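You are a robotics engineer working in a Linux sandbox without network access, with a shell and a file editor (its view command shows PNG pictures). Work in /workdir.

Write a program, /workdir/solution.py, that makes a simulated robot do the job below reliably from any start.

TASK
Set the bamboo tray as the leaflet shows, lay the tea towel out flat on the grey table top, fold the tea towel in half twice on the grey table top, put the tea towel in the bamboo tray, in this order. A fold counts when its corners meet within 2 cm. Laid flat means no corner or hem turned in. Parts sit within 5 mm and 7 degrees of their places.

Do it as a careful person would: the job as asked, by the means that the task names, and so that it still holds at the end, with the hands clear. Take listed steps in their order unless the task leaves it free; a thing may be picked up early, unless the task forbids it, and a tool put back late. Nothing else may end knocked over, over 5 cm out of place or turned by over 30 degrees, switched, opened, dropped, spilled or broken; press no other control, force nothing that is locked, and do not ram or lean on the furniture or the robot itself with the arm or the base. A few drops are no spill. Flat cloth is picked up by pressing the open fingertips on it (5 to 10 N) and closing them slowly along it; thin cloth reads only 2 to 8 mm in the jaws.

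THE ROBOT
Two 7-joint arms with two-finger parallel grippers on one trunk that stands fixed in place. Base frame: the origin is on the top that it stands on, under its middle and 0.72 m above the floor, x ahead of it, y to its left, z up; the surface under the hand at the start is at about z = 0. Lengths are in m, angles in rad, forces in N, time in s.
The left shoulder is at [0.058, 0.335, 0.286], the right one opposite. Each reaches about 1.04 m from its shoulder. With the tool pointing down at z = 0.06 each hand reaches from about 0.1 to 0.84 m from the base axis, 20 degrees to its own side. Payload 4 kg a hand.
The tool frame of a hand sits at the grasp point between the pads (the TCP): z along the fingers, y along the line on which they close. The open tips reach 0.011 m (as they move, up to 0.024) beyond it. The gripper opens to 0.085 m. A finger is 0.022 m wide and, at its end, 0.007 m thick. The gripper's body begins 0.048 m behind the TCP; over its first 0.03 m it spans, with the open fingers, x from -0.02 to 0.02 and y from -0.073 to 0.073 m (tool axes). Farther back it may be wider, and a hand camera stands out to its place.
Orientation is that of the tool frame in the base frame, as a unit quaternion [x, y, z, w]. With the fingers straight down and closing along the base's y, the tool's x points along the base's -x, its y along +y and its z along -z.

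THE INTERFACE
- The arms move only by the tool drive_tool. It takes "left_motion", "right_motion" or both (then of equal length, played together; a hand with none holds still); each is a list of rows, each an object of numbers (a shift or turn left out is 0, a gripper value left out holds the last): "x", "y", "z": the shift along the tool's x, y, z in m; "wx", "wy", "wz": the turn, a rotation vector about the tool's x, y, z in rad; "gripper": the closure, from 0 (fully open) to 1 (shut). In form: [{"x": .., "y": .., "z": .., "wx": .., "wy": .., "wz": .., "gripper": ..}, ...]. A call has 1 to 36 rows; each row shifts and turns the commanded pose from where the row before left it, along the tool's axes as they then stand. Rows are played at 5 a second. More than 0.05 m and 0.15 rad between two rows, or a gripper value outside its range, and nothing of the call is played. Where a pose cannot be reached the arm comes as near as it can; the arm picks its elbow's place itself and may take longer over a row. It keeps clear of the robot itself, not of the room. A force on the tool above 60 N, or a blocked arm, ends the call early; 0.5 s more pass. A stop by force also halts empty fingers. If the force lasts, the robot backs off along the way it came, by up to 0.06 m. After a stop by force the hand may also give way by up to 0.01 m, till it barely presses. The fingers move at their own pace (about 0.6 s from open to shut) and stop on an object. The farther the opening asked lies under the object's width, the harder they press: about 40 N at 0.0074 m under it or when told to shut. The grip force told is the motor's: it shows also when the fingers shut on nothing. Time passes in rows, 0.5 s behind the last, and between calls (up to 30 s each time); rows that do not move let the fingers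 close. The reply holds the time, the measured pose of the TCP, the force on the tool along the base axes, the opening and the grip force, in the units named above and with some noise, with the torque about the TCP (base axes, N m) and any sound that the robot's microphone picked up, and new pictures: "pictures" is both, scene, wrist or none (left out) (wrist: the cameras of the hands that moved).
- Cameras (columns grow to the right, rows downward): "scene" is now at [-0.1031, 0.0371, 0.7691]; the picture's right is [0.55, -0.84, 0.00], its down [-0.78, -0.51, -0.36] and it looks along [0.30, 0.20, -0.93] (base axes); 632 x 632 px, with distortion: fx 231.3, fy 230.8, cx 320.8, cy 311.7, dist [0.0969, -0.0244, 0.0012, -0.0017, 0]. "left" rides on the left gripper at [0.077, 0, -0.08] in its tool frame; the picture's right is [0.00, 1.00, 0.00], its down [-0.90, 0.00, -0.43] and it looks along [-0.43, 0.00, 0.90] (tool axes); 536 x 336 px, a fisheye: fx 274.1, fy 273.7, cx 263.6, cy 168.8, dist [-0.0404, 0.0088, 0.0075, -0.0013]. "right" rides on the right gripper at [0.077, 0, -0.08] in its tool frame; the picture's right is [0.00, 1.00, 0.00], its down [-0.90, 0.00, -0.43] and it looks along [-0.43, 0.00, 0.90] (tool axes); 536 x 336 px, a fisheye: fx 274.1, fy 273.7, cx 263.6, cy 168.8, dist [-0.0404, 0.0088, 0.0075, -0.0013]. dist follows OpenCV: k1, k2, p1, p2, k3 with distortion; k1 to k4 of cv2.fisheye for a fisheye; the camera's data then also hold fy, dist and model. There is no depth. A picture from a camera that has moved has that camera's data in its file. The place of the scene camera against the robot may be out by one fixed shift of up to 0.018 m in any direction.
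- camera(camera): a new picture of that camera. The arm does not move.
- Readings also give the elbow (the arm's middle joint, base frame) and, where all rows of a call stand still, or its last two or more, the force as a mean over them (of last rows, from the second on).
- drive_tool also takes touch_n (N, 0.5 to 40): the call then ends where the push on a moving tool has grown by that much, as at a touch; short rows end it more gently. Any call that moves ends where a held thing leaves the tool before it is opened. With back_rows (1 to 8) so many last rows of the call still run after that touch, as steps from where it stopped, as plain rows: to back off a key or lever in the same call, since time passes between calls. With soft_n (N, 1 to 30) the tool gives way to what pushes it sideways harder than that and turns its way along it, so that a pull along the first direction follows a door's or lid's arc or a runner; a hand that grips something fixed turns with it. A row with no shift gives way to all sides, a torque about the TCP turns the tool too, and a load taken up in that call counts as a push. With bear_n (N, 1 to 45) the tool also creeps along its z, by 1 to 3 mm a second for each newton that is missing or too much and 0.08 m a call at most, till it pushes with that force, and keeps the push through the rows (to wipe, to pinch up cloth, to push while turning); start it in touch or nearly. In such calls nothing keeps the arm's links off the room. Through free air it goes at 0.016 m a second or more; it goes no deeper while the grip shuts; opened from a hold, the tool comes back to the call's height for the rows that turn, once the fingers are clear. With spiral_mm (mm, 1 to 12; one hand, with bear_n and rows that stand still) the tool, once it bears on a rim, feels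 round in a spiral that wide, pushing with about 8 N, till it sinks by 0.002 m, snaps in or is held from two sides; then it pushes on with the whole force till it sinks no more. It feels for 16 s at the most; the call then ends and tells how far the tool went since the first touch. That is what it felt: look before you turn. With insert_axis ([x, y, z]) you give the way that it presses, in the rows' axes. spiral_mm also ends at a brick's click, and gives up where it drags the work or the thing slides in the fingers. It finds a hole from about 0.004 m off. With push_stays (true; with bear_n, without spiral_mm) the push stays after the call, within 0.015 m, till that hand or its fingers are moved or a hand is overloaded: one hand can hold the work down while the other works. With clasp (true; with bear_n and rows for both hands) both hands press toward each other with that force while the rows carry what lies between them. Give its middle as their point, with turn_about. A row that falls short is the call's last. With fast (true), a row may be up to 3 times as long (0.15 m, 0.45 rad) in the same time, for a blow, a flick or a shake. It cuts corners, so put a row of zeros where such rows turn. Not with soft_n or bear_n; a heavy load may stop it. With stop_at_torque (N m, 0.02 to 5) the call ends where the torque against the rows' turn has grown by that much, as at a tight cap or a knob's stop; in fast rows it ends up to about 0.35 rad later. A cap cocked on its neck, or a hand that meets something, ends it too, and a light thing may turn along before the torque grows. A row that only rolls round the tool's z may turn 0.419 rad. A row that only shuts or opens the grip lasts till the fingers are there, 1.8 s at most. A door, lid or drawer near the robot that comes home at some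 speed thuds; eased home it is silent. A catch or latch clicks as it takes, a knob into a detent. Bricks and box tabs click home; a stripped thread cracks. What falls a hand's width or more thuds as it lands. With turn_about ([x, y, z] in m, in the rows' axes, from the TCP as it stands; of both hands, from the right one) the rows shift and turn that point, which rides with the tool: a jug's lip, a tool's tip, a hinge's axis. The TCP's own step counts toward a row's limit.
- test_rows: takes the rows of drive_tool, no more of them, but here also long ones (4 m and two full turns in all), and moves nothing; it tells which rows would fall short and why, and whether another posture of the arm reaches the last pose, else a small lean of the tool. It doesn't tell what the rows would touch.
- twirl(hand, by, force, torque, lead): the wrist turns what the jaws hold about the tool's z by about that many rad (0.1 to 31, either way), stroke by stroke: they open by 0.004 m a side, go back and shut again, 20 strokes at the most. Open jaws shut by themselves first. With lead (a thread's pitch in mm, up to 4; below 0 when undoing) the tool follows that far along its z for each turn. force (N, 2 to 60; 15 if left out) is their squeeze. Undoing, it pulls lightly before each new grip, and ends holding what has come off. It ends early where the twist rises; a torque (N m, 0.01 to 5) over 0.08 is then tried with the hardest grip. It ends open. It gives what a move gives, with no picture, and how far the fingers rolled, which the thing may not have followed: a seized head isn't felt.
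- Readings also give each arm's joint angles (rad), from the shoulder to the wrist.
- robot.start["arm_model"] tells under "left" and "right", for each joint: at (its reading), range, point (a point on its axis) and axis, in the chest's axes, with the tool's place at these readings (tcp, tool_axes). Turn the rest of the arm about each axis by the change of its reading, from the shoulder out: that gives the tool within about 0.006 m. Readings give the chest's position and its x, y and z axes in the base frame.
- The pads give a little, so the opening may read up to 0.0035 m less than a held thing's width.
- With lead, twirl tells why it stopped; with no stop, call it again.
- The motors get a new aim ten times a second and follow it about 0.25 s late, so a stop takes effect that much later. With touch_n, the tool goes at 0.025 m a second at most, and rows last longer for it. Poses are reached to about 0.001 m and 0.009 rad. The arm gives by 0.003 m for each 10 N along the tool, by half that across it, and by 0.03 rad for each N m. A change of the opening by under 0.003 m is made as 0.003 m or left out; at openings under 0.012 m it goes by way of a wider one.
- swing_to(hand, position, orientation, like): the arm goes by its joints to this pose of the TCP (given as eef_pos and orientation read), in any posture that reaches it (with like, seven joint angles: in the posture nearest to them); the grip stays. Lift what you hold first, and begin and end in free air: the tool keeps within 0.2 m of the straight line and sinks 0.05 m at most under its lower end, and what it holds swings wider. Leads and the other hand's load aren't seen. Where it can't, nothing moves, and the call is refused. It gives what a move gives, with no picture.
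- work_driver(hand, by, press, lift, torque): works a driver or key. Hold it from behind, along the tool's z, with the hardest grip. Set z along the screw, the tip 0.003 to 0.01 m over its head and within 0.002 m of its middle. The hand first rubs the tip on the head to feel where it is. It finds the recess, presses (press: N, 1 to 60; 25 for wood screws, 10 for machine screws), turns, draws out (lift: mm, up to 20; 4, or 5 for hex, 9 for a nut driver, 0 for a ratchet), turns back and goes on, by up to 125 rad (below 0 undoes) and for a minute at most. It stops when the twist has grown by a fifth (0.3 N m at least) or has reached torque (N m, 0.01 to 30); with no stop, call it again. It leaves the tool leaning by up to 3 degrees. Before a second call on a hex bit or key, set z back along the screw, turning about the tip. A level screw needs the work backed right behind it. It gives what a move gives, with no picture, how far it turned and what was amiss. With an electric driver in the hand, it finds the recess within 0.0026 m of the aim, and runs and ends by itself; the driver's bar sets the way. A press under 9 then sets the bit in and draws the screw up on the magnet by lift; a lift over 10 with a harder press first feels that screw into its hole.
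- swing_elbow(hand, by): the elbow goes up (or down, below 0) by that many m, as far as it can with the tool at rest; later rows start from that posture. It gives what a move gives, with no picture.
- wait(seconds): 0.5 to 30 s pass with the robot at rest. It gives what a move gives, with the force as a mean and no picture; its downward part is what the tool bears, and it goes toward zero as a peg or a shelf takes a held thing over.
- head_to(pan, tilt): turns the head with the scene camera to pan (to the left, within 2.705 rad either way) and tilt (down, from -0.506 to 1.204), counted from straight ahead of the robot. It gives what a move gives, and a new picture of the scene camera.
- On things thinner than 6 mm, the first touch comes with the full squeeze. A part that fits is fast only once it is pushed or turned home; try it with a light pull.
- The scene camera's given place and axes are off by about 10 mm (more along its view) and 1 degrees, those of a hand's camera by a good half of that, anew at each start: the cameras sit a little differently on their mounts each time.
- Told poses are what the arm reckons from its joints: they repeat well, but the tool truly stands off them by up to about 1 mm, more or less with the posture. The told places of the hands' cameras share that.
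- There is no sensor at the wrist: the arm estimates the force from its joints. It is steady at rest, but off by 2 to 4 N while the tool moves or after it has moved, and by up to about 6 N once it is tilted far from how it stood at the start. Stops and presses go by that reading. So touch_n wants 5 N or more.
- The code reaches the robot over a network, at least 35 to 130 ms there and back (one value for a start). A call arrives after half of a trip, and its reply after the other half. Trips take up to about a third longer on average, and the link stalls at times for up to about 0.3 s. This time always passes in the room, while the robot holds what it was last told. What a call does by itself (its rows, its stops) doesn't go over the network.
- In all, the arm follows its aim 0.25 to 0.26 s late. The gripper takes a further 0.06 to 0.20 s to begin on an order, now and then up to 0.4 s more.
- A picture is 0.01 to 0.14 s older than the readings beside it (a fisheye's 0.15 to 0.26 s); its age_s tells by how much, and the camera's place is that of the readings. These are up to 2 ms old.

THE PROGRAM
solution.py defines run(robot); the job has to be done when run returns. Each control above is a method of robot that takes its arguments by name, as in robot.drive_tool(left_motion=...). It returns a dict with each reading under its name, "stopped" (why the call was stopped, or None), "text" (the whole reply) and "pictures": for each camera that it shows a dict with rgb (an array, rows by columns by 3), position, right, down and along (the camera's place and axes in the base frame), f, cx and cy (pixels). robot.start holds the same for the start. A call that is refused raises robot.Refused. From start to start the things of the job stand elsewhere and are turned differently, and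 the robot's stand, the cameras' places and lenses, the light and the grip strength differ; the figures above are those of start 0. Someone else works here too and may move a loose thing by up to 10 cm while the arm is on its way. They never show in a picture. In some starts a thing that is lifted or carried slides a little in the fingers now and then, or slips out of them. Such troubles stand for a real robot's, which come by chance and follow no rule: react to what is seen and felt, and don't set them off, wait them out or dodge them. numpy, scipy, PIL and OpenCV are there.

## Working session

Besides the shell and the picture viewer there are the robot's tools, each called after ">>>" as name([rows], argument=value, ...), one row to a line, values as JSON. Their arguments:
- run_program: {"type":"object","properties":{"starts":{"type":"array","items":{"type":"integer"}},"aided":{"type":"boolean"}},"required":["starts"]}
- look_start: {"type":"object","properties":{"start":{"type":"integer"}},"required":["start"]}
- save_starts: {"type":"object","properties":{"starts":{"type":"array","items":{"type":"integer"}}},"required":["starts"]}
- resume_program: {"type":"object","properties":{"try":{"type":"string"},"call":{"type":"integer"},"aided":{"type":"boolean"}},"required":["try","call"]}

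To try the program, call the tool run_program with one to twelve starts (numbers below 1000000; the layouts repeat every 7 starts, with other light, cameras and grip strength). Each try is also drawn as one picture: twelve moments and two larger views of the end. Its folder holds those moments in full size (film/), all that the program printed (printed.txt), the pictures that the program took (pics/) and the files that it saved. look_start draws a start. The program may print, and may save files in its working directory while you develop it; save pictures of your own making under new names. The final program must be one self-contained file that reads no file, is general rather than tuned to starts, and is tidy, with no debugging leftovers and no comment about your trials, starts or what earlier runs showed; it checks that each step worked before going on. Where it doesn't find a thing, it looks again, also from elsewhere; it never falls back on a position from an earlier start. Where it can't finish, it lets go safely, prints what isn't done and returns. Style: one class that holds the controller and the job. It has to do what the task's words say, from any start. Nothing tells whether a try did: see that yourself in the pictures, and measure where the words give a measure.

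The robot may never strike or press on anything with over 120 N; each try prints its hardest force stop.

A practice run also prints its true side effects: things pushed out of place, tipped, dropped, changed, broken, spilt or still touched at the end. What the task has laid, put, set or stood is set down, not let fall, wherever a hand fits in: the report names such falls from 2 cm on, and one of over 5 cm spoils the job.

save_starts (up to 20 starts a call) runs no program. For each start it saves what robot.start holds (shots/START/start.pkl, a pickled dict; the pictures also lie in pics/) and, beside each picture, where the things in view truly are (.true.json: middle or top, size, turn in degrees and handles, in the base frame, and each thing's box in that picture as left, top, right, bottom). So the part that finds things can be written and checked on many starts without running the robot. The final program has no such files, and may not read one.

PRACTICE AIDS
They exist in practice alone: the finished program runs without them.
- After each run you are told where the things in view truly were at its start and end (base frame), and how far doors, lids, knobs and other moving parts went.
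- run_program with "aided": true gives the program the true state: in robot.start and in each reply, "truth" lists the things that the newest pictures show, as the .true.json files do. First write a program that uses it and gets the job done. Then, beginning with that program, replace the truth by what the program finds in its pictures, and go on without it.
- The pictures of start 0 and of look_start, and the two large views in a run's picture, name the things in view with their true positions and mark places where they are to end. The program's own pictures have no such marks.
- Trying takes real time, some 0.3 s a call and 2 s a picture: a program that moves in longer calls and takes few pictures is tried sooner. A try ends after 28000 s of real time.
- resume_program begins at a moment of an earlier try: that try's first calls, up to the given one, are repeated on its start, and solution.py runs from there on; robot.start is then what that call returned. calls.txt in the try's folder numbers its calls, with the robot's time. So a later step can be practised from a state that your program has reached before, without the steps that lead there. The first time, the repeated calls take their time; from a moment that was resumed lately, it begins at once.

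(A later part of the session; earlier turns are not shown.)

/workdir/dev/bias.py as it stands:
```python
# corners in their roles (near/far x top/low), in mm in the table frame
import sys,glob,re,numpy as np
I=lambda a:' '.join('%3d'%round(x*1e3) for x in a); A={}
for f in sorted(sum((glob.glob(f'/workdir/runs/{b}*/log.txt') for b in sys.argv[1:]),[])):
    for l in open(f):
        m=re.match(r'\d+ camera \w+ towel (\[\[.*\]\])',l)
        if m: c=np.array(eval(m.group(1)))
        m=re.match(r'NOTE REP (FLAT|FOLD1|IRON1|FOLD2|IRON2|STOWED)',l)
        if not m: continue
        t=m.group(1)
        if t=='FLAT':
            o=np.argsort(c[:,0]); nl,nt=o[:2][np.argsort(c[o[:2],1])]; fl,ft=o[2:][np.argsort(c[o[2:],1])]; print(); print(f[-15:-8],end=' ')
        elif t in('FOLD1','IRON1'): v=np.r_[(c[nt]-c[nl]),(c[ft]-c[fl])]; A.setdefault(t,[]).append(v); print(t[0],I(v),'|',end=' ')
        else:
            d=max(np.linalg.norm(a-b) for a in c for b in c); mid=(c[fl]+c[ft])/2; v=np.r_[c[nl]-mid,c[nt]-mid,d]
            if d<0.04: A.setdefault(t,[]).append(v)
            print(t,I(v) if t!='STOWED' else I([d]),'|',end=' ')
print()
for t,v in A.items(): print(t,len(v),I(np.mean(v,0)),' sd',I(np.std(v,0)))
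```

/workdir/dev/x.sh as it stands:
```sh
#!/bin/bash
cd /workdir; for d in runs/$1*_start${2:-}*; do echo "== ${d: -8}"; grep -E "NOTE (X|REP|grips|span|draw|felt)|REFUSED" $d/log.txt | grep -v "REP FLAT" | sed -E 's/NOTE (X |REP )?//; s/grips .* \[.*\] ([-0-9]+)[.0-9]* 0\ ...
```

```bash
cd /workdir; dev/x.sh 066 | cut -c1-260; python3 dev/bias.py 066
```

```text
== start122
draw .5 g66:38 s42 .59 g80:31 s31
  open 250 0:-3/3/z1 1*4/-4/z14 2*5/4/z14 3:10/-2/z14 seen 4/6 R
  iron 266 0:-3/3/z1 1*1/-2/z10 2*2/0/z7 3:3/-1/z11 seen 1/2 R
  FOLD1 282 01:-1/0|11 23:18/-15|26 z [1 12 12 1] 0.52 0.019 folded [4.0 -6.0] 4.0 [4.0 9.0] felt -0.0003
  SUB held1 302 01:3/27|27 02:-8/41|50 03:11/24|44 12:-11/14|29 13:8/-3|32 23:20/-17|27 z [36 32 9 1] 0.27 0.036 SUB
  open1 304 01:0/6|9 02:-8/10|24 03:11/-6|31 12:-8/4|16 13:11/-12|26 23:19/-16|26 z [29 22 9 1] 0.28 0.029 SUB comb1 306 01:-1/2|6 02:-7/1|15 03:12/-15|23 12:-6/-1|9 13:13/-17|22 23:19/-16|25 z [14 8 1 1] 0.28 0.022
  FOLD2 312 01:-1/3|6 02:-8/2|12 03:12/-15|22 12:-6/-1|8 13:13/-18|23 23:20/-17|26 z [11 6 2 1] 0.28 0.022 folded [2.0 4.0] 8.0 [3.0 4.0]
  TURNED 326 01:-1/-3|6 02:4/-3|10 03:-17/13|23 12:6/0|7 13:-16/16|22 23:-21/16|26 z [10 5 1 1] 0.27 0.023 felt -0.0003
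  STOWED 342 01:-4/4|5 02:-8/-1|10 03:1/16|22 12:-4/-4|8 13:4/13|19 23:8/17|21 z [22 21 16 7] 0.27 0.027 folded [-3.0 -3.0] 0.0 [4.0 3.0] done 721.5 
== start123
draw .5 g67:38 s42 .59 g81:30 s33 .89 g5:31 s30
  open 266 0*2/-6/z14 1:1/-0/z1 2:0/-2/z1 3*17/4/z20 seen 10/11  g0:31 s31
  open 283 0:-1/1/z1 1*9/-4/z16 2*5/4/z16 3:6/2/z1 seen 5/8 R
  iron 299 0:-1/1/z1 1*4/-1/z10 2*1/3/z8 3:3/1/z1 seen 4/4 R
  FOLD1 315 01:-3/-4|11 23:8/2|10 z [1 11 14 8] 0.53 0.018 folded [8.0 -8.0] 3.0 [4.0 9.0] felt 0.0
  SUB held1 335 01:-4/9|10 02:-11/30|42 03:-2/30|44 12:-8/21|33 13:1/21|36 23:9/1|10 z [36 33 8 4] 0.27 0.038 SUB
  open1 337 01:-2/5|7 02:-9/9|24 03:0/10|26 12:-7/4|17 13:2/5|20 23:9/1|10 z [28 23 8 4] 0.27 0.038 SUB comb1 339 01:-4/3|6 02:-9/2|10 03:0/3|8 12:-5/-1|5 13:4/0|5 23:9/1|10 z [8 4 4 1] 0.27 0.038
  FOLD2 345 01:-4/4|6 02:-9/2|10 03:1/2|6 12:-6/-1|6 13:4/-1|5 23:10/0|10 z [7 4 3 1] 0.27 0.038 folded [-6.0 -1.0] 3.0 [3.0 4.0]
  TURNED 359 01:-1/-5|5 02:4/-4|6 03:-6/-5|10 12:4/1|5 13:-6/0|7 23:-10/-1|10 z [6 4 2 0] 0.26 0.039 felt -0.0
  STOWED 375 01:-8/4|9 02:-7/-0|8 03:-7/8|12 12:1/-4|5 13:1/5|6 23:0/8|9 z [12 11 8 7] 0.27 0.045 folded [-4.0 -1.0] 5.0 [4.0 3.0] done 793.0 
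== start124
draw .51 g60:38 s42 .56 g73:32 s34 .82 g-3:28 s28
  open 266 0*8/-6/z26 1:3/-4/z1 2:1/-3/z1 3*27/3/z18 seen 16/9 R g-0:30 s31
  open 283 0:-2/2/z1 1*29/-6/z15 2*5/5/z15 3:10/4/z1 seen 14/11 R
  iron 299 0:-1/2/z1 1*19/-4/z23 2*3/2/z11 3:6/1/z1 seen 2/10 R
  FOLD1 315 01:16/5|25 23:4/1|5 z [6 25 13 9] 0.52 0.025 folded [5.0 -7.0] 5.0 [4.0 9.0] felt 0.0006
  SUB held1 335 01:31/-0|38 02:-5/28|30 03:0/28|32 12:-36/28|46 13:-31/28|42 23:5/1|6 z [24 3 13 9] 0.27 0.03 SUB
  open1 337 01:22/-9|34 02:-10/11|22 03:-6/11|24 12:-32/21|39 13:-28/21|35 23:4/0|6 z [29 4 13 9] 0.28 0.031 SUB comb1 339 01:20/-4|26 02:-8/7|14 03:-4/7|15 12:-28/11|31 13:-24/11|27 23:4/0|6 z [21 5 13 9] 0.28 0.024
  FOLD2 345 01:18/-2|21 02:-8/7|12 03:-4/7|12 12:-26/9|29 13:-22/9|24 23:4/0|7 z [17 5 13 8] 0.28 0.024 folded [2.0 4.0] 9.0 [3.0 4.0]
  TURNED 359 01:-20/1|24 02:7/-8|14 03:-1/-9|15 12:27/-10|29 13:19/-11|22 23:-8/-1|9 z [18 4 10 6] 0.27 0.024 felt 0.0007
  STOWED 375 01:12/18|21 02:-10/-4|11 03:-10/1|10 12:-22/-22|31 13:-22/-16|27 23:0/6|6 z [12 10 12 10] 0.28 0.029 folded [-3.0 -2.0] 6.0 [4.0 3.0] done 794.1 
== start125
draw .44 g53:37 s42 .58 g79:29 s30 .87 g3:31 s31
  open 266 0*6/-13/z18 1:2/5/z1 2:2/-3/z10 3*17/-2/z9 seen 11/12 R g-1:30 s31
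  open 283 0:-2/3/z1 1*13/-9/z19 2*5/4/z14 3:8/4/z1 seen 13/7 R
  iron 295 0:-2/3/z1 1*5/-5/z15 2*2/-0/z8 3:7/4/z1 seen 5/6 R
  FOLD1 311 01:1/-1|15 23:5/-4|9 z [1 16 17 10] 0.52 0.018 folded [6.0 -7.0] 3.0 [4.0 9.0] felt -0.0006
  SUB held1 331 01:1/17|18 02:-8/34|42 03:-2/32|42 12:-10/17|27 13:-4/15|28 23:6/-2|8 z [37 32 14 9] 0.27 0.037 SUB
  open1 333 01:1/9|13 02:-9/13|24 03:-3/11|26 12:-10/4|14 13:-4/2|15 23:6/-2|8 z [32 23 14 9] 0.27 0.033 SUB comb1 335 01:-1/4|5 02:-8/4|9 03:-1/1|7 12:-6/-1|6 13:0/-3|5 23:6/-2|8 z [15 12 13 8] 0.27 0.024
  FOLD2 341 01:-1/4|5 02:-8/4|9 03:-2/2|6 12:-6/-1|6 13:-1/-2|4 23:6/-1|7 z [11 9 10 6] 0.27 0.024 folded [-4.0 -2.0] 0.0 [3.0 4.0]
  TURNED 355 01:-1/-4|4 02:6/-4|8 03:-4/-4|7 12:6/-1|6 13:-3/0|4 23:-9/1|9 z [9 7 6 4] 0.27 0.023 felt -0.0006
  STOWED 371 01:-4/3|5 02:-8/-2|9 03:-6/2|8 12:-4/-5|6 13:-2/-1|4 23:1/4|5 z [14 12 11 9] 0.29 0.028 folded [-3.0 -5.0] 7.0 [4.0 3.0] done 783.9 
== start126
draw .49 g68:37 s42 .59 g78:31 s32
  open 250 0:-3/2/z1 1*5/-4/z13 2*11/11/z19 3:5/2/z1 seen 6/9 R
  iron 266 0:-3/2/z1 1*2/-1/z9 2*2/4/z11 3:-1/2/z1 seen 1/3 R
  FOLD1 282 01:0/0|10 23:1/-0|4 z [1 11 13 9] 0.52 0.018 folded [8.0 -8.0] 5.0 [4.0 9.0] felt 0.0003
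  SUB held1 302 01:2/28|28 02:-3/44|51 03:1/43|52 12:-5/16|27 13:-1/16|29 23:4/-1|5 z [37 33 12 8] 0.27 0.037 SUB
  open1 304 01:1/6|10 02:-2/11|23 03:1/10|26 12:-4/5|13 13:0/4|17 23:4/-1|5 z [31 23 11 7] 0.27 0.031 SUB comb1 306 01:-2/1|2 02:-3/-0|3 03:0/0|5 12:-1/-1|1 13:2/-1|5 23:3/0|4 z [10 9 8 5] 0.27 0.024
  FOLD2 312 01:-1/0|2 02:-4/-1|5 03:1/-1|5 12:-2/-1|2 13:2/-1|4 23:4/0|5 z [10 8 7 5] 0.27 0.024 folded [-1.0 -1.0] 0.0 [3.0 4.0]
  TURNED 326 01:0/-1|2 02:1/-1|4 03:-4/-1|7 12:1/0|2 13:-4/0|6 23:-6/0|6 z [7 5 4 1] 0.27 0.022 felt -0.0002
  STOWED 342 01:-3/3|4 02:-4/0|5 03:-4/4|6 12:-1/-3|3 13:-1/1|3 23:1/4|4 z [14 13 12 10] 0.27 0.027 folded [-5.0 -4.0] 0.0 [4.0 3.0] done 707.8 
== start127
draw .5 g68:39 s42 .59 g77:30 s31
  open 250 0:-3/4/z2 1*6/-4/z16 2*6/2/z13 3:3/1/z3 seen 2/7 R
  iron 262 0:-3/4/z2 1*2/-2/z10 2*7/3/z13 3:4/1/z3 seen 2/2 R
  FOLD1 278 01:2/-4|12 23:4/4|10 z [1 12 10 1] 0.53 0.019 folded [7.0 -6.0] 2.0 [4.0 9.0] felt 0.0006
  SUB held1 298 01:3/25|26 02:-7/40|50 03:-1/42|54 12:-10/14|31 13:-4/16|35 23:6/2|8 z [36 32 6 1] 0.27 0.036 SUB
  open1 300 01:3/8|12 02:-6/10|26 03:1/12|30 12:-8/1|17 13:-2/4|20 23:6/2|8 z [29 21 6 1] 0.27 0.029 SUB comb1 302 01:1/5|10 02:-6/1|12 03:1/4|13 12:-6/-4|7 13:0/-1|4 23:6/2|7 z [14 5 4 1] 0.27 0.024
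  FOLD2 308 01:1/4|9 02:-6/1|12 03:1/4|13 12:-6/-2|7 13:0/0|4 23:6/2|7 z [13 5 3 1] 0.27 0.024 folded [3.0 1.0] 5.0 [3.0 4.0]
  TURNED 322 01:-4/-5|10 02:2/-4|10 03:-6/-6|16 12:6/1|6 13:-2/-1|6 23:-8/-2|9 z [12 4 3 -2] 0.27 0.022 felt 0.0004
  STOWED 338 01:-7/7|12 02:-8/0|12 03:-9/6|15 12:-1/-7|7 13:-2/-1|4 23:-1/6|7 z [17 10 9 7] 0.28 0.027 folded [-1.0 -2.0] 7.0 [4.0 3.0] done 709.0 
== start128
draw .52 g66:38 s42 .61 g81:29 s32 .48 g74:35 s40 .48 g16:26 s35 .86 g30:23 s42 .58 g78:26 s36 .39 draw .41 g71:37 s42 .45 g94:19 .44 g82:19 s23 .76 g13:24 s24
  open 405 0*1/-3/z15 1*2/-9/z3 2:0/-4/z4 3:1/-2/z1 seen 8/5  g90:30 s30
  open 422 0:-3/-4/z1 1*9/11/z20 2*4/1/z11 3:1/-0/z1 seen 4/6 R g3:30 s31
  open 439 0*-3/3/z1 1:-2/-3/z1 2:4/-2/z1 3*5/-1/z13 seen 3/3 R
  iron 451 0*-5/3/z1 1:-1/-3/z1 2:4/-2/z1 3*4/1/z9 seen 2/3 R
  FOLD1 467 01:8/1|8 23:2/-8|9 z [6 5 6 11] 0.52 0.015 folded [-2.0 -6.0] 0.0 [3.0 9.0] felt 0.0013
  SUB held1 487 01:8/1|9 02:6/-27|34 03:7/-24|35 12:-3/-28|35 13:-1/-25|36 23:1/3|6 z [7 6 27 32] 0.27 0.055 SUB
  open1 489 01:8/1|9 02:11/-22|33 03:7/-13|23 12:2/-23|34 13:-1/-14|24 23:-4/9|11 z [7 6 30 25] 0.27 0.047 SUB comb1 491 01:8/2|8 02:6/-15|16 03:6/-4|7 12:-1/-17|17 13:-2/-6|7 23:-1/11|11 z [4 3 6 5] 0.27 0.026
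  FOLD2 497 01:8/1|8 02:6/-15|16 03:6/-4|7 12:-1/-16|16 13:-2/-5|6 23:-1/11|11 z [4 3 6 5] 0.27 0.025 folded [2.0 -2.0] 7.0 [4.0 5.0]
  TURNED 511 01:-10/11|21 02:-5/15|19 03:-6/4|8 12:5/4|26 13:4/-7|21 23:-1/-11|12 z [-11 -26 -1 -7] 0.26 0.019 felt -0.0006
  STOWED 527 01:28/31|42 02:22/-1|25 03:8/1|16 12:-6/-32|35 13:-20/-30|38 23:-13/2|14 z [7 7 20 20] 0.26 0.034 folded [-5.0 -3.0] 14.0 [4.0 4.0] draw .37 done 1274.6 
== start129
draw .51 g66:38 s42 .59 g79:30 s30
  open 307 0:-1/5/z2 1*7/-4/z15 2*13/21/z15 3:5/1/z2 seen 14/14 R
  iron 319 0:-2/3/z2 1*2/-2/z9 2*6/4/z11 3:3/-0/z2 seen 2/4 R
  FOLD1 335 01:-2/2|11 23:-2/-1|9 z [1 12 10 1] 0.52 0.018 folded [4.0 -7.0] 4.0 [4.0 9.0] felt -0.0001
  SUB held1 355 01:-4/13|17 02:-9/25|38 03:-9/23|45 12:-6/11|22 13:-6/10|30 23:0/-1|10 z [38 29 11 1] 0.28 0.038 SUB
  open1 357 01:-4/4|10 02:-8/7|22 03:-10/6|31 12:-4/3|12 13:-6/1|22 23:-1/-1|10 z [30 22 11 1] 0.28 0.03 SUB comb1 359 01:-4/1|9 02:-9/1|13 03:-9/-2|19 12:-5/-1|5 13:-5/-4|10 23:0/-3|8 z [17 9 8 1] 0.28 0.026
  FOLD2 365 01:-4/1|8 02:-9/-1|12 03:-8/-3|15 12:-6/-1|6 13:-5/-4|8 23:1/-2|5 z [13 6 5 1] 0.28 0.026 folded [4.0 4.0] 9.0 [3.0 4.0]
  TURNED 379 01:1/-1|6 02:7/0|10 03:5/2|12 12:6/1|6 13:4/4|7 23:-2/2|5 z [12 6 5 1] 0.27 0.027 felt -0.0002
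  STOWED 395 01:-4/2|7 02:-3/-6|9 03:-1/-3|11 12:1/-8|8 13:2/-5|7 23:1/3|6 z [18 12 12 7] 0.28 0.03 folded [-4.0 2.0] 4.0 [4.0 3.0] done 819.2 
== start130
done 284.9 
== start131
draw .51 g68:37 s42 .58 g77:30 s29 .35 draw .49 g-6:25 s25 .87 g88:22 s23
  open 313 0:-3/-1/z1 1:2/2/z1 2*7/2/z13 3*13/-14/z17 seen 8/13  g90:30 s31
  open 330 0:-3/2/z3 1*5/-6/z15 2*7/3/z17 3:4/3/z1 seen 5/9 R
  iron 342 0:-2/3/z3 1*2/-3/z11 2*4/0/z10 3:5/2/z2 seen 3/6 R
  FOLD1 358 01:1/-4|11 23:6/8|12 z [1 11 14 7] 0.53 0.018 folded [7.0 -5.0] 3.0 [4.0 9.0] felt -0.0003
  SUB held1 378 01:1/18|19 02:-8/40|51 03:0/48|57 12:-10/21|36 13:-1/30|40 23:8/8|12 z [36 33 5 6] 0.27 0.036 SUB
  open1 380 01:4/8|12 02:-6/9|23 03:2/18|26 12:-10/1|16 13:-1/10|15 23:8/8|12 z [26 18 6 7] 0.27 0.028 SUB comb1 382 01:1/8|14 02:-4/6|16 03:4/13|18 12:-5/-2|6 13:3/6|6 23:8/8|11 z [16 4 2 4] 0.27 0.023
  FOLD2 388 01:1/8|13 02:-4/6|15 03:4/14|18 12:-5/-2|6 13:4/6|7 23:8/8|12 z [15 4 2 4] 0.27 0.023 folded [-1.0 1.0] 11.0 [3.0 4.0]
  TURNED 402 01:-4/-7|12 02:0/-4|17 03:-9/-12|23 12:4/3|9 13:-5/-5|11 23:-9/-8|12 z [13 4 -3 -4] 0.27 0.022 felt -0.0003
  STOWED 418 01:-8/6|12 02:-10/1|13 03:-16/11|21 12:-1/-4|5 13:-8/5|9 23:-6/9|11 z [18 11 9 10] 0.28 0.028 folded [-0.0 0.0] 13.0 [4.0 3.0] done 867.7 
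== start132
draw .54 g55:38 s42 .56 g80:30 s31
  open 317 0:-2/3/z1 1*6/7/z1 2*2/3/z9 3:2/-0/z2 seen 7/11 R
  iron 329 0:-3/2/z1 1*4/5/z1 2*-0/0/z3 3:1/2/z3 seen 6/7 R
  FOLD1 345 01:-5/8|9 23:11/-1|12 z [1 2 6 1] 0.52 0.018 folded [2.0 -11.0] 1.0 [4.0 9.0] felt -0.0009
  SUB held1 365 01:0/21|22 02:-7/37|47 03:4/35|50 12:-7/16|27 13:4/14|32 23:11/-1|13 z [36 29 8 1] 0.27 0.036 SUB
  open1 367 01:-6/-1|8 02:-10/13|31 03:1/11|35 12:-4/14|26 13:6/12|31 23:11/-2|12 z [34 29 7 1] 0.27 0.034 SUB comb1 369 01:-5/-2|5 02:-8/1|9 03:3/-1|10 12:-3/3|6 13:8/1|12 23:11/-2|12 z [10 10 5 1] 0.27 0.025
  FOLD2 375 01:-5/-2|5 02:-7/1|9 03:3/-1|10 12:-2/4|6 13:8/1|12 23:10/-3|11 z [10 10 5 1] 0.27 0.025 folded [-2.0 1.0] 1.0 [3.0 4.0]
  TURNED 389 01:2/1|2 02:4/-3|8 03:-8/1|15 12:2/-4|6 13:-10/0|16 23:-12/4|14 z [9 8 3 -4] 0.26 0.025 felt -0.0004
  STOWED 405 01:1/-1|2 02:-7/-1|8 03:-4/10|13 12:-8/-1|8 13:-5/11|13 23:3/11|13 z [15 13 12 7] 0.27 0.033 folded [-6.0 -6.0] 2.0 [4.0 3.0] done 780.0 
== start133
draw .49 g58:38 s42 .58 g75:31 s31
  open 249 0:-2/3/z1 1*9/-6/z16 2*1/11/z6 3:1/0/z1 seen 8/12 R
  iron 261 0:-3/2/z1 1*4/-2/z13 2*1/-1/z3 3:2/1/z2 seen 3/8 R
  FOLD1 277 01:-2/2|11 23:5/-1|6 z [2 13 4 1] 0.53 0.019 folded [4.0 -8.0] 4.0 [4.0 9.0] felt -0.0017
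  SUB held1 297 01:1/23|27 02:-11/33|47 03:-6/30|48 12:-11/10|24 13:-6/6|26 23:5/-4|8 z [38 25 6 1] 0.27 0.038 SUB
  open1 299 01:-2/2|14 02:-13/4|22 03:-8/1|23 12:-11/2|12 13:-6/-1|10 23:5/-4|7 z [23 9 5 1] 0.27 0.029 SUB comb1 301 01:-4/-1|8 02:-12/1|15 03:-6/-4|13 12:-8/2|8 13:-2/-2|5 23:6/-4|7 z [12 5 3 1] 0.27 0.029
  FOLD2 307 01:-4/-0|5 02:-11/1|13 03:-5/-2|9 12:-7/1|8 13:-1/-2|5 23:6/-4|7 z [8 5 2 1] 0.27 0.029 folded [2.0 6.0] 8.0 [3.0 4.0]
  TURNED 321 01:3/1|5 02:9/-1|11 03:2/2|8 12:6/-2|7 13:-1/1|3 23:-7/3|8 z [8 4 2 1] 0.28 0.029 felt -0.002
  STOWED 337 01:-2/-1|4 02:-5/-6|9 03:-2/1|6 12:-3/-6|7 13:0/1|3 23:3/7|8 z [13 10 8 7] 0.28 0.037 folded [-5.0 0.0] 3.0 [4.0 3.0] done 669.3 

tart122 F  -2   0  11 -17  15  11 | FOLD2  -2   6  10  -3  10   5  26 | STOWED  22 | 
tart123 F  -3  -5  10  -8  -3   6 | FOLD2   5  -2   5   1   2   2  11 | STOWED  12 | 
tart124 F  16   4  19  -3   0   4 | FOLD2   7  -7   7  24  -9  -5  29 | STOWED  30 | 
tart125 F   2  -1  15  -5   4   7 | FOLD2   5  -3   3   3   2   1   9 | STOWED   9 | 
tart126 F   0   0  10  -1   0   4 | FOLD2   2   1   4   0   1   2   5 | STOWED   7 | 
tart127 F   2  -4  11  -4  -4   9 | FOLD2   2  -2  11   3   1   3  12 | STOWED  15 | 
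tart128 F   2  -8   5  -8  -1   1 | FOLD2   3 -15   2   2  -5   2  15 | STOWED  42 | 
tart129 F  -2   2  11   2   1   9 | FOLD2  10   2  10   6   2   3  15 | STOWED  12 | 
tart131 F   0  -4  10  -6  -9   7 | FOLD2   0 -10  12   1  -2   1  18 | STOWED  22 | 
tart132 F  -5   7   1 -11   1   5 | FOLD2   2   0   7  -3  -2   7  12 | STOWED  13 | 
tart133 F  -2   2  11  -5   1   3 | FOLD2   8   0   7   4   0   4  13 | STOWED   9 | 
FOLD1 11   1  -1  10  -6   0   6  sd   5   4   4   5   6   3
FOLD2 11   4  -3   7   3   0   2  15  sd   3   6   3   7   4   3   7
STOWED 10   7  -2   6   4   3   3  15  sd   3   4   3   6   7   3   7
```

```bash
cd /workdir; cat runs/066_start130/log.txt | cut -c1-250 | tail -60; wc -l src/*
```

```text
130 camera left
131 drive_tool t209/350  l[0.6179, -0.1351, 0.2698] w0.0852 F[0.6, -0.3, 0.6] q[-0.2, 0.4, -0.3, 1.4, 0.1, 1.3, -0.1] 
132 wait t210/351 {'seconds': 0.5} 
133 camera left
134 drive_tool t213/356  l[0.6053, -0.1363, 0.2697] w0.0852 F[-1.0, -0.8, -0.5] q[-0.4, 0.5, -0.6, 1.5, 0.3, 1.3, 1.1] 
135 wait t214/358 {'seconds': 0.5} 
136 camera left
NOTE find timer 0.1733 0.3812 0.1416 0.006
NOTE find bowl 0.0609 0.5437 0.4888 0.0
NOTE find jar 0.2013 0.5262 0.4449 0.0
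137 drive_tool t220/367  l[0.3116, -0.2334, 0.2706] w0.0852 F[-0.3, -0.4, -0.4] q[0.5, 0.3, -0.3, 1.6, 0.1, 1.2, -1.5] 
138 wait t221/368 {'seconds': 0.5} 
139 camera left
140 drive_tool t224/373  l[0.3024, -0.242, 0.2694] w0.0852 F[0.2, -0.5, 0.0] q[0.3, 0.4, -0.6, 1.6, 0.2, 1.3, -0.2] 
141 wait t225/374 {'seconds': 0.5} 
142 camera left
143 drive_tool t228/378  l[0.2935, -0.2351, 0.27] w0.0852 F[0.3, -0.4, -0.5] q[0.1, 0.5, -1.0, 1.6, 0.4, 1.3, 1.0] 
144 wait t229/379 {'seconds': 0.5} 
145 camera left
NOTE find timer 0.4373 0.3443 0.0745 0.006
NOTE find bowl 0.1819 0.3268 -0.0054 0.0
NOTE find jar 0.4326 0.4705 0.0643 0.006
146 drive_tool t237/391  l[0.5601, -0.165, 0.2695] w0.0852 F[-0.4, -0.4, 0.9] q[-0.0, 0.4, -0.2, 1.5, 0.1, 1.2, -1.4] 
147 wait t238/392 {'seconds': 0.5} 
148 camera left
149 drive_tool t241/397  l[0.5578, -0.1778, 0.2697] w0.0852 F[0.1, -0.6, 0.4] q[-0.2, 0.4, -0.4, 1.5, 0.2, 1.3, -0.2] 
150 wait t242/398 {'seconds': 0.5} 
151 camera left
152 drive_tool t245/403  l[0.5447, -0.1781, 0.2698] w0.0852 F[0.4, -0.2, -0.6] q[-0.4, 0.5, -0.8, 1.5, 0.4, 1.3, 1.1] 
153 wait t246/404 {'seconds': 0.5} 
154 camera left
NOTE find timer 0.3649 0.3429 0.0738 0.006
NOTE find bowl 0.0659 0.5616 0.4562 0.0
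NOTE find jar 0.2939 0.4736 0.0721 0.0
155 drive_tool t251/412  l[0.2099, -0.0761, 0.2697] w0.0852 F[0.5, -0.2, 1.1] q[0.2, -0.0, -0.8, 2.0, -0.0, 1.2, -1.3] 
156 wait t252/413 {'seconds': 0.5} 
157 camera left
158 drive_tool t256/418  l[0.1984, -0.083, 0.2697] w0.0852 F[-0.5, 0.0, 0.2] q[0.2, 0.0, -0.9, 2.0, 0.0, 1.2, -0.0] 
159 wait t257/420 {'seconds': 0.5} 
160 camera left
161 drive_tool t260/424  l[0.1897, -0.0722, 0.27] w0.0852 F[-0.6, -0.9, -0.7] q[0.2, -0.0, -0.9, 2.0, -0.0, 1.2, 1.4] 
162 wait t261/425 {'seconds': 0.5} 
163 camera left
NOTE find timer 0.3839 0.3428 0.0746 0.006
NOTE find bowl 0.1845 0.3207 0.004 0.0
NOTE find jar 0.2011 0.3598 0.0783 0.0
164 drive_tool t269/438  l[0.4602, -0.0675, 0.2688] w0.0852 F[0.0, -1.2, -1.0] q[-0.3, 0.1, -0.5, 1.9, 0.0, 1.2, -1.4] 
165 wait t270/439 {'seconds': 0.5} 
166 camera left
167 drive_tool t273/444  l[0.4562, -0.0793, 0.2694] w0.0852 F[0.0, -0.2, -1.6] q[-0.4, 0.1, -0.7, 1.9, 0.1, 1.2, -0.1] 
168 wait t274/445 {'seconds': 0.5} 
169 camera left
170 drive_tool t277/450  l[0.4434, -0.0774, 0.2702] w0.0852 F[-0.4, -0.1, -0.3] q[-0.6, 0.1, -0.9, 1.9, 0.1, 1.2, 1.2] 
171 wait t278/451 {'seconds': 0.5} 
172 camera left
NOTE find timer 0.363 0.3446 0.0753 0.006
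NOTE find bowl 0.0602 0.4866 0.4365 0.0
NOTE find jar 0.3208 0.5101 0.435 0.0
173 drive_tool t285/461  l[0.6801, -0.0291, 0.3288] w0.0852 F[0.2, -1.2, -0.3] q[-0.5, 0.4, -0.3, 1.3, 0.1, 1.4, -0.6] r[-0.0747, -0.6356, 0.2998] w0.0852 F[0.2, 0.6, -0.3] q[0.0, 0.2, 0.6, 1.7, -0.1, 1.3, 0.4] 
NOTE X done 284.9
   19 src/00_head.py
   45 src/05_init.py
  178 src/10_motion.py
  114 src/20_camera.py
   51 src/25_table.py
   89 src/30_tray.py
  265 src/35_rings.py
   35 src/40_board.py
  193 src/50_cloth.py
  286 src/55_spread.py
  158 src/60_fold.py
   83 src/80_job.py
    4 src/90_run.py
 1520 total
```

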